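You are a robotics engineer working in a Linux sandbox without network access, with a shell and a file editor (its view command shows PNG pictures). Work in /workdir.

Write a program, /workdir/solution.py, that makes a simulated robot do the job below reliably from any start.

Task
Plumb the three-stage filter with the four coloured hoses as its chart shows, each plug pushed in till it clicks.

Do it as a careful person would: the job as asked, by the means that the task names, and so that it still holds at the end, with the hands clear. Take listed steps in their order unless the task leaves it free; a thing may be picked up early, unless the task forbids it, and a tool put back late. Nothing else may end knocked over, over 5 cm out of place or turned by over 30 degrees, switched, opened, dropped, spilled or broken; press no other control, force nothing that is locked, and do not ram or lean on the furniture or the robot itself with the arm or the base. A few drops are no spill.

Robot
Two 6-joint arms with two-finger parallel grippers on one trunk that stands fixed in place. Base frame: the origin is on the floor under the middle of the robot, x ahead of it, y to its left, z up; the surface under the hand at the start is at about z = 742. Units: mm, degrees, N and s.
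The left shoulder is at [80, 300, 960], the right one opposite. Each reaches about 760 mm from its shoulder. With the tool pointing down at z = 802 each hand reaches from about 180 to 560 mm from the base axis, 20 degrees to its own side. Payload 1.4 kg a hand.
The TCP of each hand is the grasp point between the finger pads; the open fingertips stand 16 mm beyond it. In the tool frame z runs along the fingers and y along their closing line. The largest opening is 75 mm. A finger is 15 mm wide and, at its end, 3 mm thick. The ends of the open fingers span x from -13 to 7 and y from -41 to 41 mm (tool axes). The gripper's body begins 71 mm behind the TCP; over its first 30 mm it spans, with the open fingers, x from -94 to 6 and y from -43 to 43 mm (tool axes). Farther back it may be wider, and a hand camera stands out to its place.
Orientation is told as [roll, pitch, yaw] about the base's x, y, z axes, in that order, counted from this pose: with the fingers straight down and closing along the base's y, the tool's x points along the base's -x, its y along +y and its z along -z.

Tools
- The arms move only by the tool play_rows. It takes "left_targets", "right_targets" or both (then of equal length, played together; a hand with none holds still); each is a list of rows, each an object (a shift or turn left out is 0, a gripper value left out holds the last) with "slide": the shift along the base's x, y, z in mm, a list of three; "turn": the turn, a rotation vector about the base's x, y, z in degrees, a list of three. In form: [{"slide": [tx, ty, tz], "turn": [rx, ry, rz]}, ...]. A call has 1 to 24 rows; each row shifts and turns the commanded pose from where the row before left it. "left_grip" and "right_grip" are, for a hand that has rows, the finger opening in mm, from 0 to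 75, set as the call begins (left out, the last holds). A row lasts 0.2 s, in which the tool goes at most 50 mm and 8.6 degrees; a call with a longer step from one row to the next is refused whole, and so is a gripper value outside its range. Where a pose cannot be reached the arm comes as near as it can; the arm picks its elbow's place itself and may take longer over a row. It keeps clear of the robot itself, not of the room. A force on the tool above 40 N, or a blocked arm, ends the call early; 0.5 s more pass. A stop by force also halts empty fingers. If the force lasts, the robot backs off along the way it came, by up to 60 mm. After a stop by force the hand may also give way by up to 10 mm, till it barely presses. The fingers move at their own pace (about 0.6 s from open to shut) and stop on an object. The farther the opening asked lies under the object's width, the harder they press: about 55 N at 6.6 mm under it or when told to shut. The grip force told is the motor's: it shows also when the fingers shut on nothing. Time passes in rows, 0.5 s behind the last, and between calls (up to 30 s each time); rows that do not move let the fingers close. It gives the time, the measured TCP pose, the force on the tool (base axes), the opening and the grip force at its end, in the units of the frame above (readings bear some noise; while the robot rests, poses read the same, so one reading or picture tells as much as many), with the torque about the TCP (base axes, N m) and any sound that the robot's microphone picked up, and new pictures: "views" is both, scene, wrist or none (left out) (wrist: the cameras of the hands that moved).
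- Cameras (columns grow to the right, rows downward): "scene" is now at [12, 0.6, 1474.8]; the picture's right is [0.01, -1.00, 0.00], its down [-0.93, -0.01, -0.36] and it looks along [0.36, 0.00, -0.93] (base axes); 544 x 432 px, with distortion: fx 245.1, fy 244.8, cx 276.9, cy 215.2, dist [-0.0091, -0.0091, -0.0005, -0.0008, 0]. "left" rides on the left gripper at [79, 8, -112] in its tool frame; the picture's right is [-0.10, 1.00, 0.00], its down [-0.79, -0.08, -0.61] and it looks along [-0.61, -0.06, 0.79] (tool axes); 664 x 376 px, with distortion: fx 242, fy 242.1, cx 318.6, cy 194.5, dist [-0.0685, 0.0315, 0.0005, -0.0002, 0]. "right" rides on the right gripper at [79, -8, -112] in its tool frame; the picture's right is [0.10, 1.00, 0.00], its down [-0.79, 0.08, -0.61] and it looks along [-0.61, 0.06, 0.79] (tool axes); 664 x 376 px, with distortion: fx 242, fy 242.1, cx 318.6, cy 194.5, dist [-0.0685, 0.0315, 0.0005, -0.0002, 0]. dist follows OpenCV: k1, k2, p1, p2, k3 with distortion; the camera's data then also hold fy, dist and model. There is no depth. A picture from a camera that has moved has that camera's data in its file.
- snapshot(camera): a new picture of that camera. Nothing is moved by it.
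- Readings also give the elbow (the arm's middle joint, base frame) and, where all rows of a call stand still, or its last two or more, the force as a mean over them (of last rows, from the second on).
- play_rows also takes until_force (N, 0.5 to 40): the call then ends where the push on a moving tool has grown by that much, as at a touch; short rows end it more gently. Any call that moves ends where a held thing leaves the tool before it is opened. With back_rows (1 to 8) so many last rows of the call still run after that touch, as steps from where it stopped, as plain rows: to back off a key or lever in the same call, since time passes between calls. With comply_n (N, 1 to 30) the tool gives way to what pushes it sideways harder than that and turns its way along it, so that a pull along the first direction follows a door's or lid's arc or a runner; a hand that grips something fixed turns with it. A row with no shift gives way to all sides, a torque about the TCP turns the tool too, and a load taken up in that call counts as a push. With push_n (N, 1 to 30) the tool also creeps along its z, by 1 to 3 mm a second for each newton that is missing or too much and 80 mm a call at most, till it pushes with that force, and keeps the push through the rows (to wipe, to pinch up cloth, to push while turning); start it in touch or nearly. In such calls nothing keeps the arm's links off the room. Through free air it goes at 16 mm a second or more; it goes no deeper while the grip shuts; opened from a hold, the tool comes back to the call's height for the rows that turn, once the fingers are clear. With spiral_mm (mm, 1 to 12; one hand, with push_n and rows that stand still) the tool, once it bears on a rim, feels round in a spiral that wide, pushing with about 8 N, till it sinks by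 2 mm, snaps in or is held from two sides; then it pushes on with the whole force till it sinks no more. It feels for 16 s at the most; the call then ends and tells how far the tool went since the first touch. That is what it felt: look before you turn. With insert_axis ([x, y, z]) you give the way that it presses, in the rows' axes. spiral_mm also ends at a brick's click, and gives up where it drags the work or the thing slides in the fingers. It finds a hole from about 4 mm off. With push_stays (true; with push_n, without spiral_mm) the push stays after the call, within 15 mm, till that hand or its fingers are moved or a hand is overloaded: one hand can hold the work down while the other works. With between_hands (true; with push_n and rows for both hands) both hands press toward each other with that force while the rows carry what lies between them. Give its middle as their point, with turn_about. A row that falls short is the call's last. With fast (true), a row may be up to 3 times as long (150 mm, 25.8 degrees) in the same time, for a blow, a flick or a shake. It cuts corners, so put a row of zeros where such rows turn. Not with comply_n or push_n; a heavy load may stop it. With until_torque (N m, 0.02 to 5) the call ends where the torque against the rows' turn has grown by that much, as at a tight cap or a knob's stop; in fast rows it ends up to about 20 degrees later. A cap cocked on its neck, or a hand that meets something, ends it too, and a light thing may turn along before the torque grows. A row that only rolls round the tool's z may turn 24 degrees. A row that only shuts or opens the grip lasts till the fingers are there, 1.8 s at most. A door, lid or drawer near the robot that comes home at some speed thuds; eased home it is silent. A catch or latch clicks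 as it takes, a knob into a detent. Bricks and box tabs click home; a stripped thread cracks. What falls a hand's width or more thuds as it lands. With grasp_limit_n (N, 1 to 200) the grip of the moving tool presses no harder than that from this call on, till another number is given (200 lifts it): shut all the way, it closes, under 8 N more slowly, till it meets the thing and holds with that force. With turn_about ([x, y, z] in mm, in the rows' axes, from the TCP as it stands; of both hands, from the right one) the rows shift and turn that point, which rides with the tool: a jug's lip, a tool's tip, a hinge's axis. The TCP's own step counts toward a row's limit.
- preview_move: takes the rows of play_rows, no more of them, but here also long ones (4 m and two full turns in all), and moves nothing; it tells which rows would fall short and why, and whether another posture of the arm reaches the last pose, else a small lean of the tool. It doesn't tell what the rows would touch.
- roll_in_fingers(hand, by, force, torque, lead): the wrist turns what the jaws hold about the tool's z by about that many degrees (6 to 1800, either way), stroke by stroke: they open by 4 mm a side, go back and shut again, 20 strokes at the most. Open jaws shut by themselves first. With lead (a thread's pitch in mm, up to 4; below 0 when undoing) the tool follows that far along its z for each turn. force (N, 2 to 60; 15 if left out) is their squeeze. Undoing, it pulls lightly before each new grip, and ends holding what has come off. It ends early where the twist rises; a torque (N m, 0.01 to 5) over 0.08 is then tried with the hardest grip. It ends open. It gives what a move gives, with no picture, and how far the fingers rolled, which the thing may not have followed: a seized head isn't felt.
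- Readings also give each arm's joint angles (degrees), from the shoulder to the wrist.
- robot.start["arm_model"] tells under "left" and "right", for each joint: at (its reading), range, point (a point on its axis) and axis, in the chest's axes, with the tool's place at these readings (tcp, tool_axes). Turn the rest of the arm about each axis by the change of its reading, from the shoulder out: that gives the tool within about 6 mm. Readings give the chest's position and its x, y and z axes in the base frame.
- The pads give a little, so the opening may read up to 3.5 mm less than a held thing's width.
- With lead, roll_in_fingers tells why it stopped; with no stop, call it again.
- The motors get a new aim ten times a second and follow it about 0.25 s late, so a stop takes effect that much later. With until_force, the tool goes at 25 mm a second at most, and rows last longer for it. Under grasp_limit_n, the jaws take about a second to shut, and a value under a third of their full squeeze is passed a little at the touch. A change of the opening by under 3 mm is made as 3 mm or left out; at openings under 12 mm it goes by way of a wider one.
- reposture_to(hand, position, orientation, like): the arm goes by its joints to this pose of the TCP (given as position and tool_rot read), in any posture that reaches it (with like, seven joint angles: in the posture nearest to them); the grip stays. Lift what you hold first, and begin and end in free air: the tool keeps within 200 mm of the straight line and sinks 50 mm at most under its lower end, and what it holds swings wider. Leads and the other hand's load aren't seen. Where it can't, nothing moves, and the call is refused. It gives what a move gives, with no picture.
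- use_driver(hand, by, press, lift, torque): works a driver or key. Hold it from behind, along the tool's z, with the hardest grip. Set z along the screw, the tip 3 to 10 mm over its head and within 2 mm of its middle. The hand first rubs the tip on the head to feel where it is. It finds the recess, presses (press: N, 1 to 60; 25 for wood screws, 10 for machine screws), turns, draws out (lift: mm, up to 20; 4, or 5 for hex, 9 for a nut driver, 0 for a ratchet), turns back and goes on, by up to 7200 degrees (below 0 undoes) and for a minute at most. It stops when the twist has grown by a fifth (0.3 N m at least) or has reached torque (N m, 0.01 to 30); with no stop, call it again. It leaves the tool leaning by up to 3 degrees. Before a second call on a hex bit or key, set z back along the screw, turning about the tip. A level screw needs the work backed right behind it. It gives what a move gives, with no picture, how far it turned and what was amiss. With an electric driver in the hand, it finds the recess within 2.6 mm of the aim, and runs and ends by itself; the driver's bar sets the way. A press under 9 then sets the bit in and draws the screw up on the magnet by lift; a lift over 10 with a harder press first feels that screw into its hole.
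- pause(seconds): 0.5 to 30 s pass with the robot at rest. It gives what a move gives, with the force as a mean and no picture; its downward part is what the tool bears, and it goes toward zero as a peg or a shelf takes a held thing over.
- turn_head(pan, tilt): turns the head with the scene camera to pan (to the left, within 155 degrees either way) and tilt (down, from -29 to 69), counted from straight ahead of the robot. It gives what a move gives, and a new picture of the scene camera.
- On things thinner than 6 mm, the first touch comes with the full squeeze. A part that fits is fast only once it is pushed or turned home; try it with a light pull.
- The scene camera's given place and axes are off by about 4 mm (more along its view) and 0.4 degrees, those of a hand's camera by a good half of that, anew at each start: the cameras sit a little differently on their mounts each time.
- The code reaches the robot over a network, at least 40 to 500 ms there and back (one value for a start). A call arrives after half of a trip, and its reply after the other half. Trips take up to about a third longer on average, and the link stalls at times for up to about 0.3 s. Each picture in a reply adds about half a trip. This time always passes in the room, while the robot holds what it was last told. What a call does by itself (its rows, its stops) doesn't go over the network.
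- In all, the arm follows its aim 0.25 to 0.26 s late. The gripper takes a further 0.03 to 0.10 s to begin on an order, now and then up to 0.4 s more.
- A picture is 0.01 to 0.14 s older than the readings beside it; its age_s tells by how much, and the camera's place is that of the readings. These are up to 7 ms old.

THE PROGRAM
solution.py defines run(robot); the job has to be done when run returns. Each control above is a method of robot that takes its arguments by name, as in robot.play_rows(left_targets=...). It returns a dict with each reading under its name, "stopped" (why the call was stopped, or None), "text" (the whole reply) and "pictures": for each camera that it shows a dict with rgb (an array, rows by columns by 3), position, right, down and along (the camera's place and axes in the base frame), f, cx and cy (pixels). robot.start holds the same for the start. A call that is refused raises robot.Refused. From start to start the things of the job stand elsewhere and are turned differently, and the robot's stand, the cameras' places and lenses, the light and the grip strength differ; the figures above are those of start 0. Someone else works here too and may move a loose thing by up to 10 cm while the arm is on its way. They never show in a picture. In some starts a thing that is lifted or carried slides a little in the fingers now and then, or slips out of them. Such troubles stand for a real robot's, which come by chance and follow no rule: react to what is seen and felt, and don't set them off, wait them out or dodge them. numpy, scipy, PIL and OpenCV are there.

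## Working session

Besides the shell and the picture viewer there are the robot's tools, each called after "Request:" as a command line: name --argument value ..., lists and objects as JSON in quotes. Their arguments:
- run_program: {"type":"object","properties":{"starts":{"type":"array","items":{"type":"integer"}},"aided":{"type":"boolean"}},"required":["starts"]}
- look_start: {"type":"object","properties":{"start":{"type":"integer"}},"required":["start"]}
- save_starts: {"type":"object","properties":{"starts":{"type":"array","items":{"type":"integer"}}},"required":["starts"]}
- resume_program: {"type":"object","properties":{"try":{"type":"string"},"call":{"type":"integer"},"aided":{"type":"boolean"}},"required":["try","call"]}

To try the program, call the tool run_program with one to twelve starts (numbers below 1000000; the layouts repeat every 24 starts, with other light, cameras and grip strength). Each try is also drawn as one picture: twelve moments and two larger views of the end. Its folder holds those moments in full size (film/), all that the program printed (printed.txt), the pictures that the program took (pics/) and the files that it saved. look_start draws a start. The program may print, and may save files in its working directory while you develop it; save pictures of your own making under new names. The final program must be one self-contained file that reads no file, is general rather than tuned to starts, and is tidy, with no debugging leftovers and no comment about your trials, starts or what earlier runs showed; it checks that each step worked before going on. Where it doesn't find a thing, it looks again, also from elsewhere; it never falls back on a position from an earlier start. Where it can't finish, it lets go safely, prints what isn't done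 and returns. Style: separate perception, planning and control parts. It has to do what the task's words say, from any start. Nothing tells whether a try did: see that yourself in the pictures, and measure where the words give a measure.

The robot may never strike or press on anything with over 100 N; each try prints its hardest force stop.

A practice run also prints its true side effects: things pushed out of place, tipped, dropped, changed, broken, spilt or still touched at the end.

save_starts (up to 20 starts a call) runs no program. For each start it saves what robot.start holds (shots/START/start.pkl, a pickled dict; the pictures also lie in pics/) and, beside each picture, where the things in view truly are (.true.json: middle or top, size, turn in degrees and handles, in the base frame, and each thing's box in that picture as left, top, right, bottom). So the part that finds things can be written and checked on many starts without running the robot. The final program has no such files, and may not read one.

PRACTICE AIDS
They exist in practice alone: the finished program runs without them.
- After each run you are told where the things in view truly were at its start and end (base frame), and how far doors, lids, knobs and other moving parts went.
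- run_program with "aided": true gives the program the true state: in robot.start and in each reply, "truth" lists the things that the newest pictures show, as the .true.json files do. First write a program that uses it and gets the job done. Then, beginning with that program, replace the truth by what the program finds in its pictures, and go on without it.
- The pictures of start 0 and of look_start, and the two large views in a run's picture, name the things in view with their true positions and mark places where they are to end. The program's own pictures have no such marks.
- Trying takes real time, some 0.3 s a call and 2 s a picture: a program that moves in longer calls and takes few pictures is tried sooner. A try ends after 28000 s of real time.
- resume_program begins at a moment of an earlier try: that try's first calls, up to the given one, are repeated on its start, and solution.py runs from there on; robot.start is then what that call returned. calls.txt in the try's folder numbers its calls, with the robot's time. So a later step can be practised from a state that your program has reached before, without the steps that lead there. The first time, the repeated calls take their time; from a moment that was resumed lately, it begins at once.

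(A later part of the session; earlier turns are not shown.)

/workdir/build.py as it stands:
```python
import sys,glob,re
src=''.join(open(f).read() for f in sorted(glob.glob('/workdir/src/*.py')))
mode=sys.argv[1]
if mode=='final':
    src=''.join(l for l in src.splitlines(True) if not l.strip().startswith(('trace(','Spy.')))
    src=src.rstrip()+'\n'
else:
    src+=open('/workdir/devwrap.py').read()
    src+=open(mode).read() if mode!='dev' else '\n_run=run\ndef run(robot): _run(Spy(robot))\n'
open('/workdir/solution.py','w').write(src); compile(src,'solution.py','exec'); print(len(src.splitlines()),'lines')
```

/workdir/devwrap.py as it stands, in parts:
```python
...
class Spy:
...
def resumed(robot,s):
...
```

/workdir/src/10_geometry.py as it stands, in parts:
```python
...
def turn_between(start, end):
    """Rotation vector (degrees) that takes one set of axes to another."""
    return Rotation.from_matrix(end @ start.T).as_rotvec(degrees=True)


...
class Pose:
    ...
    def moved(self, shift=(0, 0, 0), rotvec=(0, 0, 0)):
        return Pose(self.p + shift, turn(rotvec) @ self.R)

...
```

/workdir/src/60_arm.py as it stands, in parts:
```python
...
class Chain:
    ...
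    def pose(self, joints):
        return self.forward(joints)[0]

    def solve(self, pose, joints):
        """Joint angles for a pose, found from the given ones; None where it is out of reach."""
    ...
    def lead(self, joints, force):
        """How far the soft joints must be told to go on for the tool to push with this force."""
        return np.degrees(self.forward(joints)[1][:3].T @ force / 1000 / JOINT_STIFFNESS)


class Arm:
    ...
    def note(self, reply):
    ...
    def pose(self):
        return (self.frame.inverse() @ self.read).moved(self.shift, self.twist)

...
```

```bash
cd /workdir; mkdir -p keep; cp -r src keep/src_01; grep -nE "INSERTED|PRESSED|Trying|press |plan|grasp|touch|down|snap'|places|study|stopped" runs/011_start4/printed.txt | cut -c1-200
```

```text
4:    study [480.7   9.  869.5] {'red': (0, 1), 'yellow': (2, 3), 'green': (4, 5), 'blue': (6, 7)} [330]
6:    places {'red': [-63.0, -63.0], 'yellow': [-135.0, 171.0], 'green': [-82.0, -222.0], 'blue': [-122.0, 39.0]}
7:    plan 2.3 [('red', 'left', 330, None), ('green', 'right', -52.5, None), ('blue', 'right', None, -1), ('green', 'right', None, 1), ('yellow', 'left', None, 1), ('red', 'left', None, 1)]
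14:    grasp 0.0 left [ -65.2  -31.8 -119.5] yaw 4.6 rise -3.2 sc 1.07 Grasp(lean=35, roll=0, left=19.0, right=19.0)
24:    down [ 1.3 -1.2 -0.8] 1.7
41:    places {'red': [-108.0, 322.0], 'yellow': [-135.0, 171.0], 'green': [-84.0, -224.0], 'blue': [-122.0, 39.0]}
42:    plan 1.24 [('green', 'right', -52.5, None), ('blue', 'right', None, -1), ('green', 'right', None, 1), ('yellow', 'left', None, 1), ('red', 'left', None, 1)]
49:    grasp 0.0 right [ -99.2 -192.7 -119.9] yaw 33.9 rise -0.7 sc 1.08 Grasp(lean=35, roll=0, left=19.0, right=19.0)
63:    down [0.7 1.4 4. ] 6.45
79:    places {'red': [-108.0, 322.0], 'yellow': [-136.0, 171.0], 'green': [-99.0, -52.0], 'blue': [-122.0, 39.0]}
80:    plan 0.2 [('blue', 'right', None, -1), ('green', 'right', None, 1), ('yellow', 'left', None, 1), ('red', 'left', None, 1)]
86:    grasp 0.0 right [-122.8   70.1 -120.3] yaw 8.6 rise -0.0 sc 1.10 Grasp(lean=35, roll=0, left=19.0, right=19.0)
102:    down [-0.2 -0.4  2. ] 4.46
124:    touch [   1.1 -123.9   13. ] [ 0.7 -0.1 -0.9]
145:    press 14.24 18.7 
148:    press 17.29 20.02 
150:    press 20.34 24.35 snap
157:    INSERTED 6 True
163:    grasp 0.4 right [ -65.6 -235.4 -115.5] yaw -38.2 rise -26.2 sc 1.10 Grasp(lean=35, roll=-10, left=19.0, right=16.0)
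173:    down [ 0.2 -0.7 -0.8] -0.81
193:    touch [   0.4 -187.6   11.6] [ 0.3 -0.  -0.4]
221:126 217.2 r 2 [453.2, -179.8, 872.9] [1.0, -32.6, -0.4] F [1.5, 1.4, -2.7] gap 14.8 53.9 stopped in row 2 (right hand): the arm was blocked; the commanded pose is now the measured one  
228:    INSERTED 7 False
237:    press 16.96 3.92 
239:    press 20.59 7.98 snap
243:    PRESSED 7 True
246:    places {'red': [-108.0, 322.0], 'yellow': [-136.0, 171.0], 'green': [-99.0, -52.0]}
247:    plan 0.13 [('green', 'right', None, 1), ('yellow', 'left', None, 1), ('red', 'left', None, 1)]
253:    grasp 2.17 right [-102.8  -89.4 -119.9] yaw -11.5 rise -0.0 sc 1.10 Grasp(lean=35, roll=10, left=16.0, right=19.0)
263:    down [1.3 0.8 2.6] 5.11
284:    touch [  0.6 -84.3  12.8] [ 0.4 -0.  -0.5]
300:    press 15.35 14.46 
303:    press 18.64 16.12 
305:    press 21.93 21.05 snap
312:    INSERTED 5 True
318:    grasp 1.77 right [ -75.3   33.1 -115.1] yaw 42.7 rise -27.5 sc 1.10 Grasp(lean=42, roll=10, left=16.0, right=19.0)
334:    down [ 0.3 -1.4  0.6] 0.64
355:    touch [ -0.3 -21.7  12.3] [-0.2  0.   0.3]
380:    press 18.02 19.39 
382:    press 21.88 25.3 snap
389:    INSERTED 4 True
392:    places {'red': [-108.0, 322.0], 'yellow': [-135.0, 171.0]}
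393:    plan 0.05 [('yellow', 'left', None, 1), ('red', 'left', None, 1)]
399:    grasp 0.0 left [-128.1  140.8 -120. ] yaw 3.0 rise -0.5 sc 1.10 Grasp(lean=35, roll=0, left=19.0, right=19.0)
415:    down [ 0.6  0.3 -1.6] 0.9
440:    touch [ 2.9 21.5 12.4] [ 1.8  0.2 -2.5]
468:    press 15.81 17.29 
471:    press 19.2 20.61 
473:    press 22.58 23.45 snap
480:    INSERTED 3 True
486:    grasp 1.9 left [ -75.3  131.5 -115.7] yaw 41.4 rise -25.8 sc 1.10 Grasp(lean=35, roll=20, left=13.0, right=19.0)
496:    down [-0.4  0.  -0.5] -0.48
516:    touch [-0.2 81.9 13.1] [-0.1 -0.   0.2]
539:    press 14.44 17.51 
542:    press 17.53 19.06 
544:    press 20.63 23.95 snap
551:    INSERTED 2 True
554:    places {'red': [-108.0, 322.0]}
555:    plan 0.01 [('red', 'left', None, 1)]
561:    grasp 0.0 left [-108.7  276.1 -120.3] yaw -16.8 rise -0.0 sc 1.10 Grasp(lean=35, roll=0, left=19.0, right=19.0)
571:    down [ 1.3 -1.4 -2.7] -0.16
596:    touch [ -0.1 125.   10.4] [-0.1 -0.   0.1]
625:    press 13.57 16.54 
628:    press 16.48 17.46 
631:    press 19.38 19.29 
634:    press 19.38 19.35 
637:    press 19.38 19.86 
644:    INSERTED 1 False
653:    press 18.37 3.74 
655:    press 22.31 7.45 snap
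659:    PRESSED 1 True
665:    grasp 0.17 left [ -79.3  244.4 -115.4] yaw 45.2 rise -26.8 sc 1.10 Grasp(lean=35, roll=0, left=19.0, right=19.0)
674:    down [ 0.3 -0.   0.4] 0.39
699:    touch [ -0.2 189.   10.1] [-0.1 -0.   0.2]
719:    press 12.76 16.68 
722:    press 15.5 17.43 
723:417 694.2 l 3 [442.2, 197.9, 885.3] [-0.2, -32.9, 0.0] F [0.0, -0.4, -2.2] gap 14.5 54.2 stopped in row 3 (left hand): the arm was blocked; the commanded pose is now the measured one  
730:    INSERTED 0 False
739:    press 17.01 2.78 
742:    press 20.66 4.02 
743:431 716.7 l 3 [448.9, 198.1, 882.7] [-1.3, -56.4, 1.0] F [0.1, -0.1, -2.3] gap 14.8 54.0 stopped in row 3 (left hand): the arm was blocked; the commanded pose is now the measured one  
747:    PRESSED 0 False
```

View /workdir/runs/011_start4/film.png

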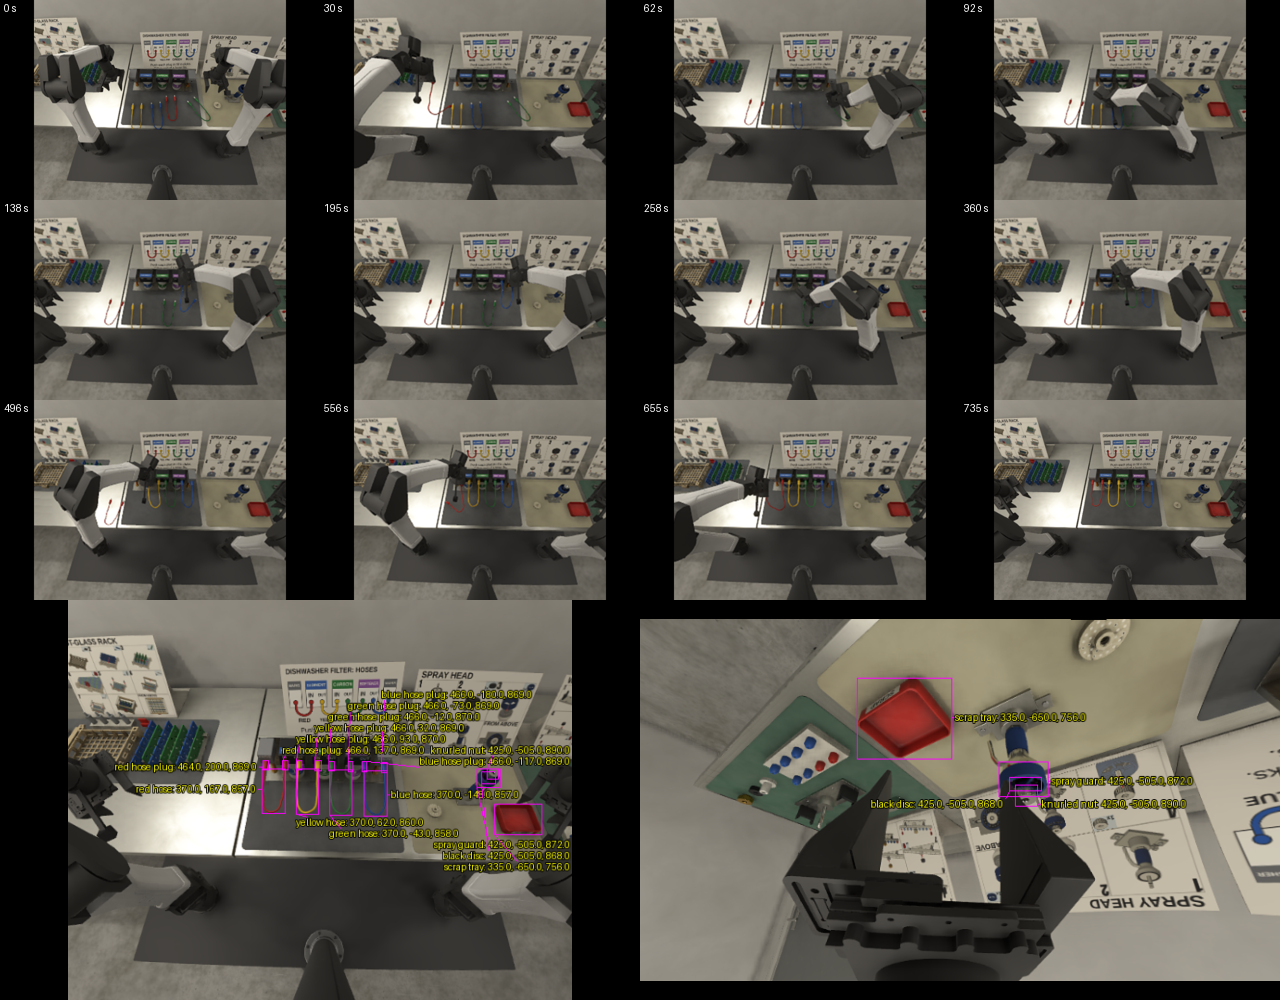

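```bash
cd /workdir; sed -n '117,157p;196,243p' runs/011_start4/printed.txt | cut -c1-210
```

```text
65 None snapshot right [([443.0, -115.0, 881.0], 90.0, 90), ([380.0, -218.0, 756.0], 36.0, 58)] 
    look True 17 [-5.7 -0.8  3.8] [-1.1 -0.4 -1.2]
    held [-25.8  -0.   34.7] [-82.6  -0.1  56.4] -0.01 [ 447.5 -115.4  880.6] yaw -1.4 rise 0.5 sc 0.93 tip [  -8.2 -125.1   11.3]
66 121.2 r 11 [445.0, -114.1, 892.9] [1.2, -34.5, -0.6] F [-4.9, -0.4, -0.3] gap 14.5 54.4   
67 None snapshot right [([452.0, -114.0, 883.0], 90.0, 90), ([385.0, -218.0, 756.0], 32.0, 58)] 
    look True 16 [-6.6 -0.5  3.4] [-1.1 -0.2 -1.1]
    held [-25.8   0.2  34.6] [-83.1   0.7  55.6] 0.03 [ 456.9 -114.7  882.2] yaw -0.6 rise 1.0 sc 0.89 tip [   1.1 -123.9   13. ]
    touch [   1.1 -123.9   13. ] [ 0.7 -0.1 -0.9]
68 123.2 r 3 [435.3, -115.0, 887.3] [0.5, -33.6, -0.2] F [-2.8, -2.2, -0.9] gap 14.5 53.7   
69 125.0 r 5 [441.0, -116.1, 884.0] [1.6, -34.3, -1.5] F [-3.4, -1.2, -1.0] gap 14.5 54.3   
70 126.8 r 5 [441.4, -115.6, 879.4] [1.3, -33.8, -1.2] F [-2.5, -1.0, -0.4] gap 14.5 54.2   
71 128.6 r 5 [442.1, -116.3, 879.7] [1.2, -33.3, -1.1] F [-3.3, -1.8, 0.0] gap 14.5 54.4   
72 130.3 r 5 [440.6, -117.1, 880.5] [1.3, -33.5, -1.3] F [-3.3, -1.5, -1.2] gap 14.5 53.7   
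73 None snapshot right [([449.0, -118.0, 871.0], 89.0, 89), ([390.0, -221.0, 755.0], 39.0, 62)] 
    look True 17 [-5.4 -0.9  4. ] [-1.1 -0.4 -1.2]
    held [-24.9  -0.   33.9] [-81.7  -0.1  57.7] -0.16 [ 452.3 -118.6  870.8] yaw -1.8 rise -1.3 sc 0.93 tip [  -3.4 -128.4    0.7]
74 132.7 r 5 [440.2, -117.7, 879.5] [1.7, -34.8, -0.8] F [-4.2, -1.3, -1.4] gap 14.5 54.1   
75 134.5 r 5 [438.5, -116.4, 878.4] [0.9, -35.0, -0.6] F [-2.9, -1.0, -0.7] gap 14.5 53.9   
76 None snapshot right [([447.0, -118.0, 869.0], 90.0, 90), ([393.0, -222.0, 754.0], 41.0, 64)] 
    look True 17 [-5.4 -1.3  3.8] [-1.1 -0.3 -1.2]
    held [-24.8   0.1  34. ] [-81.3   0.3  58.2] -0.02 [ 450.5 -118.   869. ] yaw -1.0 rise -0.2 sc 0.95 tip [  -5.2 -127.5   -0.6]
77 137.9 r 10 [447.5, -115.9, 880.0] [1.0, -34.8, -0.5] F [-0.1, 0.9, -0.2] gap 14.5 53.8   
78 140.5 r 9 [454.7, -116.7, 880.8] [1.0, -35.4, -0.9] F [-9.6, -0.7, -0.8] gap 14.5 53.7   
79 None snapshot right [([460.0, -117.0, 869.0], 90.0, 90), ([400.0, -224.0, 754.0], 37.0, 63)] 
    look True 18 [-8.4 -0.7  2.3] [-1.1  0.2 -0.8]
    held [-25.    0.   33.8] [-82.    0.1  57.2] 0.05 [ 463.8 -117.6  869.8] yaw -1.1 rise 0.3 sc 0.93 tip [   8.1 -126.8    0.4]
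80 142.5 r 3 [457.5, -117.7, 880.7] [1.1, -35.4, -0.7] F [-19.2, -1.5, -0.4] gap 14.5 54.4   
81 144.2 pause  [([462.0, -117.0, 869.0], 90.0, 90), ([400.0, -224.0, 754.0], 37.0, 63)] 
    press 14.24 18.7 
82 145.7 r 3 [458.9, -117.9, 881.3] [1.0, -35.4, -0.6] F [-18.3, -0.1, 2.4] gap 14.5 53.7   
83 148.0 pause  [([463.0, -117.0, 870.0], 90.0, 90), ([400.0, -224.0, 754.0], 37.0, 63)] 
    press 17.29 20.02 
84 149.5 r 3 [463.0, -118.2, 881.8] [1.3, -35.6, -1.2] F [-24.4, -1.4, -1.8] gap 14.5 53.8  snap 
    press 20.34 24.35 snap
85 None snapshot right [([466.0, -117.0, 869.0], 90.0, 90), ([408.0, -226.0, 754.0], 37.0, 64)] 
    look True 17 [-10.6   0.5   1.5] [-1.2  0.6 -0.5]
    held [-24.8   0.2  34. ] [-81.9   0.5  57.3] 0.05 [ 469.7 -117.7  869.6] yaw -0.7 rise 0.0 sc 0.93 tip [  14.  -126.7    0.1]
86 153.2 r 12 [458.2, -116.1, 879.6] [0.9, -34.2, -0.3] F [-3.6, -0.8, 0.5] gap 14.5 55.0   
87 154.4 r 1 [458.8, -114.8, 879.6] [1.2, -34.3, -0.3] F [-3.4, -0.6, 1.1] gap 32.5 0.1   
88 155.8 r 3 [455.2, -115.4, 913.8] [1.0, -34.3, 0.0] F [-1.9, -1.4, -1.7] gap 32.5 0.1   
    INSERTED 6 True
109 189.2 r 5 [442.1, -179.6, 873.1] [1.1, -32.7, -1.0] F [-1.6, 0.8, 0.7] gap 14.8 53.8   
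110 191.1 r 5 [441.3, -181.0, 872.3] [0.8, -32.8, -1.0] F [-2.6, 0.1, -0.4] gap 14.8 53.6   
111 193.0 r 5 [440.3, -179.0, 873.4] [0.9, -32.9, -0.7] F [-1.6, -0.9, 1.5] gap 14.8 54.0   
112 None snapshot right [([466.0, -117.0, 869.0], 90.0, 90), ([449.0, -181.0, 870.0], 90.0, 91)] 
    look True 14 [-6.  -1.5  4.8] [-0.9 -0.2 -1.4]
    held [-28.6   0.   27.6] [-84.    0.   54.2] 0.03 [ 450.8 -180.8  870.6] yaw -1.5 rise 0.2 sc 0.76 tip [  -3.7 -190.5    1.2]
113 195.3 r 5 [440.4, -179.8, 872.9] [0.8, -32.8, -0.5] F [-3.7, -0.6, -0.5] gap 14.8 53.9   
114 197.1 r 5 [439.7, -178.1, 872.6] [1.1, -32.6, -0.3] F [-1.5, -0.8, -0.1] gap 14.8 53.7   
115 199.0 r 5 [438.8, -177.7, 871.4] [0.9, -32.9, -0.3] F [-6.0, -2.8, -1.4] gap 14.8 53.3   
116 200.9 r 5 [439.9, -180.7, 871.8] [1.2, -32.4, -0.6] F [-3.3, -1.7, -0.4] gap 14.8 53.8   
117 None snapshot right [([466.0, -117.0, 869.0], 90.0, 90), ([448.0, -181.0, 869.0], 90.0, 90)] 
    look True 14 [-6.3 -0.4  4.6] [-0.9 -0.3 -1.2]
    held [-28.6   0.   27.7] [-83.4   0.1  55.2] -0.0 [ 450.1 -181.3  868.9] yaw -1.1 rise -0.9 sc 0.75 tip [  -4.3 -190.8   -0.9]
118 203.2 r 5 [440.8, -179.4, 874.2] [1.0, -33.3, -0.5] F [-2.5, -0.6, -0.9] gap 14.8 54.1   
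119 205.0 r 5 [440.6, -180.0, 870.8] [1.3, -33.6, -0.4] F [-3.8, -0.4, -0.8] gap 14.8 54.2   
120 206.8 r 5 [439.8, -180.4, 872.3] [1.1, -33.3, -1.0] F [-2.6, -0.6, 0.0] gap 14.8 54.2   
121 208.6 r 5 [440.5, -179.5, 873.6] [0.9, -33.0, -0.6] F [-2.3, -0.7, -0.7] gap 14.8 53.7   
122 None snapshot right [([466.0, -117.0, 869.0], 90.0, 90), ([449.0, -180.0, 870.0], 90.0, 91)] 
    look True 14 [-6.3 -0.7  4.5] [-0.9 -0.2 -1.2]
    held [-28.4   0.   27.8] [-83.1   0.   55.6] 0.07 [ 450.7 -180.4  870.7] yaw -1.4 rise -0.6 sc 0.80 tip [  -3.7 -190.     0.9]
123 212.1 r 11 [447.8, -179.7, 873.1] [1.0, -32.9, -0.4] F [-3.2, 0.0, -0.9] gap 14.8 53.8   
124 214.8 r 9 [455.0, -180.2, 873.9] [1.0, -33.8, -0.8] F [-9.5, 0.3, -0.3] gap 14.8 54.2   
125 None snapshot right [([466.0, -117.0, 869.0], 90.0, 90), ([460.0, -180.0, 869.0], 90.0, 91)] 
    look True 13 [-8.9  0.1  3.1] [-0.9  0.4 -0.8]
    held [-28.5   0.   27.8] [-83.2   0.1  55.5] 0.01 [ 462.7 -180.3  869.6] yaw -1.0 rise -0.3 sc 0.80 tip [   8.2 -189.5    0. ]
126 217.2 r 2 [453.2, -179.8, 872.9] [1.0, -32.6, -0.4] F [1.5, 1.4, -2.7] gap 14.8 53.9 stopped in row 2 (right hand): the arm was blocked; the commanded pose is now the measured one  
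127 None snapshot right [([466.0, -117.0, 869.0], 90.0, 90), ([461.0, -180.0, 869.0], 90.0, 90)] 
    look True 13 [-6.  -0.4  4.5] [-0.8 -0.2 -1. ]
    held [-28.6  -0.   27.7] [-83.4  -0.1  55.2] -0.06 [ 463.7 -180.4  869.8] yaw -1.0 rise -0.7 sc 0.80 tip [   9.3 -189.6    0. ]
128 218.7 r 1 [453.0, -178.7, 873.0] [1.3, -33.1, -0.6] F [2.6, 0.2, 0.5] gap 14.8 53.7   
129 219.9 r 1 [453.0, -179.9, 872.1] [0.7, -33.5, -0.5] F [0.7, -0.5, 1.2] gap 31.6 0.0   
130 221.3 r 3 [446.0, -179.6, 909.5] [0.6, -33.7, -0.5] F [-0.2, -0.6, -3.5] gap 31.6 0.0   
    INSERTED 7 False
131 222.7 r 3 [445.3, -179.9, 928.5] [2.4, -54.5, -2.2] F [2.9, 0.5, 1.6] gap 31.6 0.0   
132 224.3 r 4 [449.3, -179.2, 897.6] [1.4, -55.5, -1.4] F [0.2, -0.1, 3.1] gap 31.6 0.1   
133 None snapshot right [([466.0, -117.0, 869.0], 90.0, 90), ([461.0, -180.0, 869.0], 90.0, 91)] 
    look True 11 [-8.7 -0.4  0.3] [-0.8 -0.1 -1.4]
134 227.2 r 7 [453.5, -181.5, 873.3] [1.4, -54.7, -0.7] F [-1.2, 0.7, 0.6] gap 31.6 0.0   
135 228.4 r 1 [453.4, -179.8, 873.1] [1.8, -54.8, -0.9] F [-0.1, 0.9, 0.9] gap 14.8 53.6   
136 232.2 r 15 [457.0, -181.0, 875.3] [1.6, -55.7, -1.0] F [-17.2, 0.2, 0.5] gap 14.8 54.2   
137 234.0 pause  [([466.0, -117.0, 869.0], 90.0, 90), ([462.0, -180.0, 869.0], 91.0, 91)] 
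    press 16.96 3.92 
138 235.4 r 3 [461.1, -181.2, 876.0] [1.5, -56.2, -1.3] F [-19.9, -0.7, -3.0] gap 14.8 54.1  snap 
    press 20.59 7.98 snap
139 238.6 r 12 [457.8, -179.8, 873.0] [1.2, -54.9, -0.4] F [-4.7, -1.3, 1.3] gap 14.8 53.9   
140 239.7 r 1 [458.0, -179.8, 873.3] [1.2, -55.0, -0.4] F [-1.0, 0.4, 0.8] gap 31.9 0.0   
141 241.1 r 3 [451.6, -181.3, 908.2] [0.9, -54.6, 0.0] F [-1.5, -0.7, -3.3] gap 31.9 0.0   
    PRESSED 7 True
```

```bash
cd /workdir; sed -n '700,747p' runs/011_start4/printed.txt | cut -c1-210; grep -n -A3 -iE "blocked" runs/00[89]_start4/printed.txt | cut -c1-600 | head -30; tail -5 runs/011_start4/calls.txt | cut -c1-400
```

```text
402 669.5 l 3 [424.8, 198.9, 893.3] [-0.1, -33.9, 0.0] F [-3.8, 1.3, -1.3] gap 14.2 54.6   
403 671.3 l 5 [429.5, 196.5, 888.2] [0.1, -34.5, 0.6] F [-2.3, -0.6, -0.2] gap 14.2 53.6   
404 673.1 l 5 [429.7, 196.9, 884.8] [0.0, -33.5, 0.5] F [-2.6, -0.3, 0.0] gap 14.2 54.3   
405 674.9 l 5 [429.5, 198.3, 885.8] [-0.2, -33.6, 0.5] F [-1.0, 0.2, -2.0] gap 14.2 54.5   
406 None snapshot left [([449.0, 201.0, 870.0], 89.0, 94), ([466.0, 137.0, 869.0], 90.0, 90)] 
    look True 9 [ 5.1  3.1 -4. ] [ 0.1  1.7 -1.1]
    held [-33.8  -0.   34.7] [-84.8  -0.1  53. ] -0.17 [459.1 200.8 870.2] yaw -0.8 rise -0.1 sc 0.72 tip [ -2.9 191.5   0.7]
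407 677.1 l 5 [428.1, 196.4, 885.2] [0.0, -33.7, 0.0] F [-2.8, 0.5, -1.5] gap 14.2 53.7   
408 679.0 l 5 [428.1, 197.9, 885.2] [-0.2, -33.8, 0.0] F [-5.0, 1.0, -0.7] gap 14.2 54.5   
409 None snapshot left [([449.0, 201.0, 870.0], 88.0, 94), ([466.0, 137.0, 869.0], 90.0, 90)] 
    look True 9 [ 5.5  2.6 -3.8] [ 0.1  1.7 -1.1]
    held [-33.7  -0.2  34.8] [-84.5  -0.7  53.5] 0.19 [458.2 200.  869.9] yaw -1.6 rise -0.2 sc 0.74 tip [ -3.7 190.4   0.3]
410 682.5 l 11 [436.1, 198.2, 885.2] [-0.2, -33.5, -0.1] F [-4.9, 0.9, -0.2] gap 14.5 54.4   
411 685.1 l 9 [443.3, 198.8, 886.3] [0.1, -34.4, 0.3] F [-10.7, 0.2, -0.9] gap 14.5 53.8   
412 None snapshot left [([460.0, 200.0, 869.0], 88.0, 92), ([466.0, 137.0, 869.0], 90.0, 90)] 
    look True 10 [ 2.4  1.3 -5.5] [-0.2  2.3 -1.5]
    held [-33.5  -0.1  34.9] [-84.1  -0.3  54.1] -0.23 [470.2 199.3 869.3] yaw -1.3 rise -0.7 sc 0.76 tip [  8.3 190.   -0.4]
413 686.8 l 2 [445.0, 199.2, 886.8] [0.1, -33.8, 0.3] F [-17.9, 1.4, -0.8] gap 14.5 53.7   
414 688.6 pause  [([461.0, 200.0, 869.0], 89.0, 91), ([466.0, 137.0, 869.0], 90.0, 90)] 
    press 12.76 16.68 
415 690.0 l 3 [445.7, 199.2, 887.2] [0.0, -33.9, 0.3] F [-17.8, 1.2, 0.2] gap 14.5 54.3   
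416 692.3 pause  [([462.0, 200.0, 869.0], 89.0, 91), ([466.0, 137.0, 869.0], 90.0, 90)] 
    press 15.5 17.43 
417 694.2 l 3 [442.2, 197.9, 885.3] [-0.2, -32.9, 0.0] F [0.0, -0.4, -2.2] gap 14.5 54.2 stopped in row 3 (left hand): the arm was blocked; the commanded pose is now the measured one  
418 None snapshot left [([462.0, 200.0, 869.0], 89.0, 91), ([466.0, 137.0, 869.0], 90.0, 90)] 
    look True 9 [ 5.3  2.  -3.8] [-0.1  1.7 -1.2]
    held [-33.5   0.   35. ] [-83.5   0.1  55. ] -0.02 [471.8 199.2 869.7] yaw -1.2 rise -2.1 sc 0.76 tip [  9.8 190.   -0.6]
419 695.7 l 1 [442.0, 197.0, 885.2] [-0.5, -34.1, 0.1] F [2.6, -1.7, 0.0] gap 14.5 53.9   
420 696.9 l 1 [442.5, 198.1, 885.1] [-0.1, -34.3, 0.1] F [2.2, -0.5, 0.8] gap 32.5 0.0   
421 698.3 l 3 [436.1, 199.5, 925.1] [0.1, -34.6, 0.1] F [-0.4, 0.6, -1.6] gap 32.5 0.3   
    INSERTED 0 False
422 699.7 l 3 [440.6, 196.7, 934.8] [-0.4, -56.5, 0.9] F [4.7, -0.8, 0.2] gap 29.6 0.1   
423 701.3 l 4 [446.0, 196.2, 905.5] [-0.2, -57.6, 0.1] F [0.7, -0.3, 3.9] gap 29.6 0.0   
424 None snapshot left [([462.0, 200.0, 869.0], 88.0, 92), ([466.0, 137.0, 869.0], 90.0, 90)] 
    look True 8 [ 7.   2.2 -8.5] [ 0.4  1.7 -1.5]
425 704.2 l 8 [446.5, 199.0, 881.9] [-0.6, -56.4, 1.0] F [-0.1, -0.7, 0.5] gap 29.6 0.0   
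426 705.4 l 1 [446.8, 198.1, 882.2] [-1.2, -56.5, 0.9] F [-1.4, -0.5, 1.6] gap 14.8 53.9   
427 709.2 l 15 [449.9, 199.6, 885.1] [-0.8, -57.6, 1.1] F [-13.5, -1.0, -0.3] gap 14.8 54.0   
428 711.0 pause  [([462.0, 200.0, 869.0], 88.0, 92), ([466.0, 137.0, 869.0], 90.0, 90)] 
    press 17.01 2.78 
429 712.4 l 3 [450.8, 200.2, 885.2] [-1.1, -57.5, 1.3] F [-26.6, 1.1, -1.5] gap 14.8 54.0   
430 714.8 pause  [([462.0, 200.0, 869.0], 88.0, 92), ([466.0, 137.0, 869.0], 90.0, 90)] 
    press 20.66 4.02 
431 716.7 l 3 [448.9, 198.1, 882.7] [-1.3, -56.4, 1.0] F [0.1, -0.1, -2.3] gap 14.8 54.0 stopped in row 3 (left hand): the arm was blocked; the commanded pose is now the measured one  
432 717.7 l 1 [448.8, 198.0, 882.9] [-1.4, -56.5, 1.1] F [2.0, -2.1, -0.6] gap 14.8 54.1   
433 718.9 l 1 [449.3, 197.5, 883.3] [-1.6, -56.8, 1.2] F [1.4, 0.1, -0.3] gap 31.9 0.0   
434 720.3 l 3 [443.1, 201.2, 922.3] [-1.5, -57.3, 1.4] F [0.2, -0.4, -1.6] gap 31.9 0.1   
    PRESSED 0 False
runs/008_start4/printed.txt:36:16 135.8 r 3 [459.4, -116.7, 879.3] [0.5, -36.3, 0.2] F [-1.2, 0.8, -1.0] gap 14.8 53.9 stopped in row 3 (right hand): the arm was blocked (hand on something outside); the commanded pose is now the measured one  
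runs/008_start4/printed.txt-37-    23 [ -3.   -1.1  -4.7 -25.5   8.3  -0. ] [113.3  -1.2 114.8] [-24.74, -0.9, 2.7]
runs/008_start4/printed.txt-38-t: 135.8
runs/008_start4/printed.txt-39-left_position: [333.5, 297.7, 953.2]
--
runs/008_start4/printed.txt:62:stopped in row 3 (right hand): the arm was blocked (hand on something outside); the commanded pose is now the measured one
runs/008_start4/printed.txt-63-17 None snapshot right [([466.0, -117.0, 869.0], 90.0, 91), ([410.0, -222.0, 753.0], 37.0, 66)] 
runs/008_start4/printed.txt-64-    look True 14 [-5.4 -1.2  3.6] [-1.  -0.3 -0.6]
runs/008_start4/printed.txt-65-    [ 3.7  0.1 -0.1]
436 722.4 s snapshot
437 726.5 s play_rows
438 730.5 s play_rows
439 730.7 s snapshot
440 735.0 s play_rows
```

```bash
cd /workdir; cat > e5.py <<'E'

import io,contextlib
def run(robot):
    robot,A=resumed(robot,4); arm=A['right']; Spy.colour='blue'
    print(arm.chain.range.T, arm.joints)
    cmd=[arm.read]
    def play(path,pace,**k):
        with contextlib.redirect_stdout(io.StringIO()):
            t0=robot.last['t'] if robot.last and 't' in robot.last else 0
            ok=arm.play(path,pace,**k)
        cmd[0]=cmd[0].moved(path[-1].p-path[0].p,turn_between(path[0].R,path[-1].R))
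        j=arm.chain.solve(cmd[0],arm.joints); r=robot.last
        print('  dt %.1f'%(r['t']-t0),'err',j-arm.joints,'cmd-read',cmd[0].p-arm.read.p,'x %.1f'%arm.read.p[0],'F',r['right_force'],(arm.stopped or '')[:70],r.get('heard') or '')
        if not ok: cmd[0]=arm.read
        return ok
    for name,forces,pace in [('one',[12,17],10),('small',np.arange(11,30,2),10),('slow',[11,15,19,23,27],4),('fast',[11,15,19,23,27],30),('long',[20,24],10),('small',np.arange(11,30,2),10)]:
        print(name); j0=arm.joints.copy(); last=arm.chain.pose(j0); f0=0; ok=True
        for F in forces:
            path=[last]+[arm.chain.pose(j0+arm.chain.lead(j0,X*f)) for f in np.linspace(f0,F,int((F-f0)/4)+2)[1:]]
            print(F,end=' '); ok=play(path,pace); last=path[-1]; f0=F
            if not ok: break
        if ok: play([last]+[arm.chain.pose(j0+arm.chain.lead(j0,X*f)) for f in np.linspace(f0,0,6)[1:]],20)
E
python build.py e5.py
```

```text
1605 lines
```

Request:
resume_program --try "011_start4" --call 126 --aided true

```text
start 4: the program ran to its end; ended at 255 s after 17 calls; force stops 0; side effects: blue hose b is still touched; picture: runs/012_start4/film.png
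truly, at the start (base frame, mm): red hose middle [316.0, -59.0, 746.0]; red hose plug middle [410.0, -22.0, 749.0], turned 95.0 degrees; red hose plug middle [414.0, -82.0, 749.0], turned 95.0 degrees; yellow hose middle [248.0, 174.0, 746.0]; yellow hose plug middle [343.0, 210.0, 749.0], turned 93.0 degrees; yellow hose plug middle [346.0, 150.0, 749.0], turned 93.0 degrees; green hose middle [312.0, -261.0, 746.0]; green hose plug middle [375.0, -182.0, 749.0], turned 124.0 degrees; green hose plug middle [409.0, -232.0, 749.0], turned 124.0 degrees; blue hose middle [261.0, 37.0, 746.0]; blue hose plug middle [352.0, 80.0, 749.0], turned 98.0 degrees; blue hose plug middle [360.0, 21.0, 749.0], turned 98.0 degrees; scaled disc middle [365.0, -375.0, 750.0], turned -90.0 degrees; knurled nut middle [425.0, -505.0, 890.0], turned -90.0 degrees; spray guard middle [425.0, -505.0, 872.0], turned -90.0 degrees; black disc middle [425.0, -505.0, 868.0], turned -90.0 degrees
truly, at the end (base frame, mm): red hose middle [279.0, 345.0, 744.0]; red hose plug middle [381.0, 373.0, 748.0], turned 87.0 degrees; red hose plug middle [366.0, 285.0, 748.0], turned 73.0 degrees; yellow hose middle [248.0, 174.0, 746.0]; yellow hose plug middle [343.0, 210.0, 749.0], turned 93.0 degrees; yellow hose plug middle [346.0, 150.0, 749.0], turned 93.0 degrees; green hose middle [280.0, -31.0, 748.0]; green hose plug middle [380.0, -6.0, 750.0], turned 88.0 degrees; green hose plug middle [371.0, -80.0, 750.0], turned 79.0 degrees; blue hose middle [370.0, -147.0, 858.0]; blue hose plug middle [466.0, -117.0, 869.0], turned 90.0 degrees; blue hose plug middle [465.0, -180.0, 869.0], turned 90.0 degrees; scaled disc middle [365.0, -375.0, 750.0], turned -90.0 degrees; hose chart middle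 [727.0, -49.0, 873.0], turned -86.0 degrees; spray guard middle [425.0, -505.0, 872.0], turned -90.0 degrees; spray head leaflet middle [704.0, -505.0, 873.0], turned -90.0 degrees
[[-148.  -88.    2.  -88.    2. -118.]
 [ 173.  118.  175.   88.  178.  118.]] [ 19.   16.8 113.5  18.3  99.3  16.5]
one
12   dt 220.5 err [ -0.9  -0.6  -2.9 -13.8   3.    0. ] cmd-read [67.1  6.1 53.6] x 456.9 F [-16.6, -1.4, -3.1]  
17   dt 2.1 err [ -1.4  -1.   -4.  -20.8   4.7  -0. ] cmd-read [95.6  5.5 83.6] x 453.4 F [0.7, 1.6, -3.1] stopped in row 4 (right hand): the arm was blocked; the commanded pose 
small
11   dt 2.6 err [ -0.8  -0.6  -2.5 -12.8   2.6  -0.1] cmd-read [61.8  5.3 47.8] x 456.8 F [-12.0, -1.6, -0.2]  
13   dt 1.2 err [ -1.   -0.7  -3.  -15.1   3.2  -0.2] cmd-read [72.   5.8 58.4] x 457.2 F [-15.6, -1.6, -2.2]  
15   dt 1.8 err [ -1.3  -1.   -3.3 -18.5   4.   -0.1] cmd-read [85.7  5.5 71.1] x 453.6 F [1.7, 0.8, -2.5] stopped in row 2 (right hand): the arm was blocked; the commanded pose 
slow
11   dt 5.0 err [ -0.7  -0.6  -2.6 -12.6   3.    0.1] cmd-read [61.9  5.7 48.2] x 456.9 F [-10.6, 1.0, 1.8]  
15   dt 2.8 err [ -1.3  -1.   -3.4 -18.4   4.2   0.2] cmd-read [85.5  5.4 71.5] x 453.9 F [2.8, 1.3, -2.6] stopped in row 8 (right hand): the arm was blocked; the commanded pose 
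fast
11   dt 1.4 err [ -0.9  -0.7  -2.6 -12.8   2.6  -0.2] cmd-read [62.3  5.6 48.4] x 456.9 F [-16.3, -2.7, -0.6]  
15   dt 1.2 err [ -1.2  -1.   -3.3 -17.7   3.5  -0.2] cmd-read [82.   6.  69.8] x 457.9 F [-19.9, -2.5, -1.1]  
19   dt 1.7 err [ -1.7  -1.2  -4.3 -23.5   4.9   0.1] cmd-read [104.4   4.9  95.8] x 454.3 F [0.0, 0.4, -3.3] stopped in row 2 (right hand): the arm was blocked; the commanded pose 
long
20   dt 4.5 err [ -1.5  -1.1  -4.6 -23.4   4.9  -0.2] cmd-read [103.6   5.9  99.7] x 459.7 F [-26.6, -3.8, -1.0]  
24   dt 2.1 err [ -2.   -1.6  -5.7 -28.6   6.3   0. ] cmd-read [122.2   3.5 128.2] x 457.1 F [0.3, 0.2, -3.2] stopped in row 4 (right hand): the arm was blocked (hand on something  snap
small
11   dt 2.6 err [ -0.9  -0.7  -2.4 -12.9   2.5  -0.2] cmd-read [61.7  5.6 48.4] x 460.2 F [-15.7, -1.1, -3.2]  
13   dt 1.2 err [ -1.   -0.8  -2.9 -15.4   3.   -0.2] cmd-read [71.6  6.  59.2] x 460.7 F [-16.9, -0.2, -1.4]  
15   dt 1.3 err [ -1.2  -0.9  -3.3 -17.7   3.5  -0.1] cmd-read [81.1  6.2 70.4] x 461.2 F [-17.0, -0.7, -0.4]  
17   dt 1.1 err [ -1.3  -1.1  -3.7 -20.1   4.   -0.1] cmd-read [90.2  6.  82.3] x 461.7 F [-22.0, -2.2, 0.1]  
19   dt 1.8 err [ -1.7  -1.1  -4.3 -23.5   5.    0. ] cmd-read [103.5   4.5  96. ] x 457.3 F [-0.6, 0.3, -0.5] stopped in row 2 (right hand): the arm was blocked (hand on something
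```

```bash
cd /workdir; cat > e5.py <<'E'

import io,contextlib
def run(robot):
    robot,A=resumed(robot,4); arm=A['right']; Spy.colour='blue'
    cmd=[arm.read]
    def play(path,pace,**k):
        with contextlib.redirect_stdout(io.StringIO()):
            t0=robot.last['t'] if robot.last and 't' in robot.last else 0
            try: ok=arm.play(path,pace,**k)
            except robot.Refused as e: ok=None; msg=str(e)
        if ok is None: print('refused',msg); return False
        cmd[0]=cmd[0].moved(path[-1].p-path[0].p,turn_between(path[0].R,path[-1].R))
        j=arm.chain.solve(cmd[0],arm.joints); r=robot.last
        print('  dt %.1f'%(r['t']-t0),'err',j-arm.joints,'read',arm.read.p,r['right_tool_rot'],'F',r['right_force'],(arm.stopped or '')[:100],r.get('heard') or '')
        if k: print('     ',r['text'][r['text'].find('head pan'):][:400].replace('\n',' | '))
        if not ok: cmd[0]=arm.read
        return ok
    def test(name,stages):
        print(name); j0=arm.joints.copy(); last=arm.chain.pose(j0); f0=0; ok=True
        for F,pace,k in stages:
            path=[last]+[arm.chain.pose(j0+arm.chain.lead(j0,X*f)) for f in np.linspace(f0,F,int((F-f0)/4)+2)[1:]]
            if F==f0: path+=[last]*10
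            print(F,len(path)-1,end=' '); ok=play(path,pace,**k); last=path[-1]; f0=F
            if not ok: break
        if ok: 
            with contextlib.redirect_stdout(io.StringIO()): r=robot.pause(seconds=1)
            arm.note(r); print('   pause',arm.read.p,r['right_mean force'],r.get('heard'))
            play([last]+[arm.chain.pose(j0+arm.chain.lead(j0,X*f)) for f in np.linspace(f0,0,6)[1:]],20)
    test('T1',[(10,30,{}),(28,45,{})])
    test('T1b',[(30,45,{})])
    test('T1c',[(26,20,{})])
    test('T3',[(10,30,{}),(28,45,dict(until_force=30))])
    test('T4',[(10,30,{}),(26,30,dict(comply_n=30))])
    test('T5',[(10,30,{}),(26,30,dict(push_n=26,insert_axis=[1,0,0]))])
    test('T2',[(12,30,{}),(12,30,dict(push_n=25,insert_axis=[1,0,0]))])
E
python build.py e5.py
```

```text
1618 lines
```

Request:
resume_program --try "011_start4" --call 126 --aided true

```text
start 4: the program ran to its end; ended at 250 s after 14 calls; force stops 2, the hardest at 40 N; side effects: blue hose b is still touched; picture: runs/013_start4/film.png
truly, at the start (base frame, mm): red hose middle [316.0, -59.0, 746.0]; red hose plug middle [410.0, -22.0, 749.0], turned 95.0 degrees; red hose plug middle [414.0, -82.0, 749.0], turned 95.0 degrees; yellow hose middle [248.0, 174.0, 746.0]; yellow hose plug middle [343.0, 210.0, 749.0], turned 93.0 degrees; yellow hose plug middle [346.0, 150.0, 749.0], turned 93.0 degrees; green hose middle [312.0, -261.0, 746.0]; green hose plug middle [375.0, -182.0, 749.0], turned 124.0 degrees; green hose plug middle [409.0, -232.0, 749.0], turned 124.0 degrees; blue hose middle [261.0, 37.0, 746.0]; blue hose plug middle [352.0, 80.0, 749.0], turned 98.0 degrees; blue hose plug middle [360.0, 21.0, 749.0], turned 98.0 degrees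; scaled disc middle [365.0, -375.0, 750.0], turned -90.0 degrees; knurled nut middle [425.0, -505.0, 890.0], turned -90.0 degrees; spray guard middle [425.0, -505.0, 872.0], turned -90.0 degrees; black disc middle [425.0, -505.0, 868.0], turned -90.0 degrees
truly, at the end (base frame, mm): red hose middle [279.0, 345.0, 744.0]; red hose plug middle [381.0, 373.0, 748.0], turned 87.0 degrees; red hose plug middle [366.0, 285.0, 748.0], turned 73.0 degrees; yellow hose middle [248.0, 174.0, 746.0]; yellow hose plug middle [343.0, 210.0, 749.0], turned 93.0 degrees; yellow hose plug middle [346.0, 150.0, 749.0], turned 93.0 degrees; green hose middle [280.0, -31.0, 748.0]; green hose plug middle [380.0, -6.0, 750.0], turned 88.0 degrees; green hose plug middle [371.0, -80.0, 750.0], turned 79.0 degrees; blue hose middle [369.0, -147.0, 862.0]; blue hose plug middle [466.0, -117.0, 869.0], turned 90.0 degrees; blue hose plug middle [463.0, -180.0, 871.0], turned 89.0 degrees; scaled disc middle [365.0, -375.0, 750.0], turned -90.0 degrees; hose chart middle [727.0, -49.0, 873.0], turned -86.0 degrees; spray head leaflet middle [704.0, -505.0, 873.0], turned -90.0 degrees; short divider middle [615.0, 513.0, 771.0], turned 0.0 degrees
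): the force on the tool passed its limit at 40 N (the readings are from 
T1c
26 7   dt 3.9 err [ -2.3  -1.6  -6.  -31.7   6.9  -0.1] read [ 457.1 -180.3  872.7] [1.0, -33.4, -0.4] F [1.0, 0.6, -4.8] stopped in row 14 (right hand): the arm was blocked (hand on something outside); the commanded pose  
T3
10 3   dt 1.4 err [ -0.7  -0.6  -2.3 -11.5   2.3  -0. ] read [ 460.4 -180.9  873.6] [1.0, -34.2, -0.7] F [-16.8, -0.7, 1.7]  
28 5   dt 5.6 err [ -2.4  -1.6  -6.5 -34.2   7.5  -0. ] read [ 457.3 -180.   872.8] [1.2, -33.4, -0.6] F [-0.5, 0.6, -2.4] stopped in row 5 (right hand): the arm was blocked (hand on something outside); the commanded pose i 
      head pan, tilt: [0.9, 62.4] | stops so far: 5, the hardest at 40 N | stopped in row 5 (right hand): the arm was blocked (hand on something outside); the commanded pose is now the measured one
T4
10 3   dt 1.3 err [ -0.8  -0.6  -2.2 -11.5   2.4  -0. ] read [ 460.3 -180.5  874. ] [1.2, -34.1, -0.9] F [-13.8, -0.5, -0.7]  
26 5   dt 2.2 err [ -2.3  -1.6  -5.9 -31.9   7.    0.1] read [ 457.1 -180.   872.9] [1.2, -33.3, -0.5] F [0.8, -0.4, -3.6] stopped in row 5 (right hand): the arm was blocked (hand on something outside); the commanded pose i 
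      head pan, tilt: [0.9, 62.4] | stops so far: 6, the hardest at 40 N | stopped in row 5 (right hand): the arm was blocked (hand on something outside); the commanded pose is now the measured one
T5
10 3   dt 1.6 err [ -0.8  -0.6  -2.2 -11.6   2.4  -0.1] read [ 460.2 -180.4  874.2] [1.2, -34.0, -0.9] F [-15.8, -2.0, -1.6]  
26 5   dt 1.5 err [ -2.3  -2.2  -4.5 -34.    6.9   0. ] read [ 456.5 -180.   873. ] [0.7, -32.0, -0.2] F [-0.7, 1.1, -1.3] stopped in row 4 (right hand): the force on the tool passed its limit at 40 N (the readings are from 
      head pan, tilt: [0.9, 62.4] | stops so far: 7, the hardest at 40 N | stopped in row 4 (right hand): the force on the tool passed its limit at 40 N (the readings are from after the stop); the commanded pose is now the measured one
T2
12 4   dt 1.7 err [ -1.   -0.7  -2.7 -14.    2.7  -0.1] read [ 460.  -180.4  874.4] [0.6, -32.9, -0.5] F [-11.6, 0.0, 2.4]  
12 11   dt 3.0 err [ -0.7  -2.9   1.8 -19.9   3.5   0.1] read [ 459.5 -180.8  874.9] [-0.1, -29.3, 0.1] F [-27.4, -4.3, 6.7]  
      head pan, tilt: [0.9, 62.4] | stops so far: 7, the hardest at 40 N
   pause [ 459.4 -180.8  875. ] [-27.46, -3.84, 5.69] None
  dt 1.8 err [ 0.3 -2.3  4.7 -6.2  0.6  0.1] read [ 456.  -180.4  874. ] [-0.2, -28.3, 0.4] F [-10.3, -2.6, 5.2]
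```

```bash
cd /workdir; cut -c1-260 runs/013_start4/printed.txt | head -12
```

```text
T1
10 3   dt 218.7 err [ -0.8  -0.6  -2.5 -11.5   2.4   0. ] read [ 456.4 -180.3  874. ] [0.9, -33.4, -0.6] F [-10.6, -1.1, 0.2]  
28 5   dt 2.2 err [ -2.4  -1.8  -6.7 -33.1   7.2   0.3] read [ 457.2 -180.3  872.7] [0.8, -33.6, -0.3] F [0.0, 1.4, -2.9] stopped in row 5 (right hand): the arm was blocked (hand on something outside); the commanded pose i snap
T1b
30 8   dt 2.6 err [ -2.6  -1.8  -6.8 -36.9   8.   -0. ] read [ 457.1 -180.4  872.7] [0.8, -33.4, -0.3] F [1.2, 2.3, -5.0] stopped in row 8 (right hand): the force on the tool passed its limit at 40 N (the readings are from 
T1c
26 7   dt 3.9 err [ -2.3  -1.6  -6.  -31.7   6.9  -0.1] read [ 457.1 -180.3  872.7] [1.0, -33.4, -0.4] F [1.0, 0.6, -4.8] stopped in row 14 (right hand): the arm was blocked (hand on something outside); the commanded pose  
T3
10 3   dt 1.4 err [ -0.7  -0.6  -2.3 -11.5   2.3  -0. ] read [ 460.4 -180.9  873.6] [1.0, -34.2, -0.7] F [-16.8, -0.7, 1.7]  
28 5   dt 5.6 err [ -2.4  -1.6  -6.5 -34.2   7.5  -0. ] read [ 457.3 -180.   872.8] [1.2, -33.4, -0.6] F [-0.5, 0.6, -2.4] stopped in row 5 (right hand): the arm was blocked (hand on something outside); the commanded pose i 
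      head pan, tilt: [0.9, 62.4] | stops so far: 5, the hardest at 40 N | stopped in row 5 (right hand): the arm was blocked (hand on something outside); the commanded pose is now the measured one
T4
```

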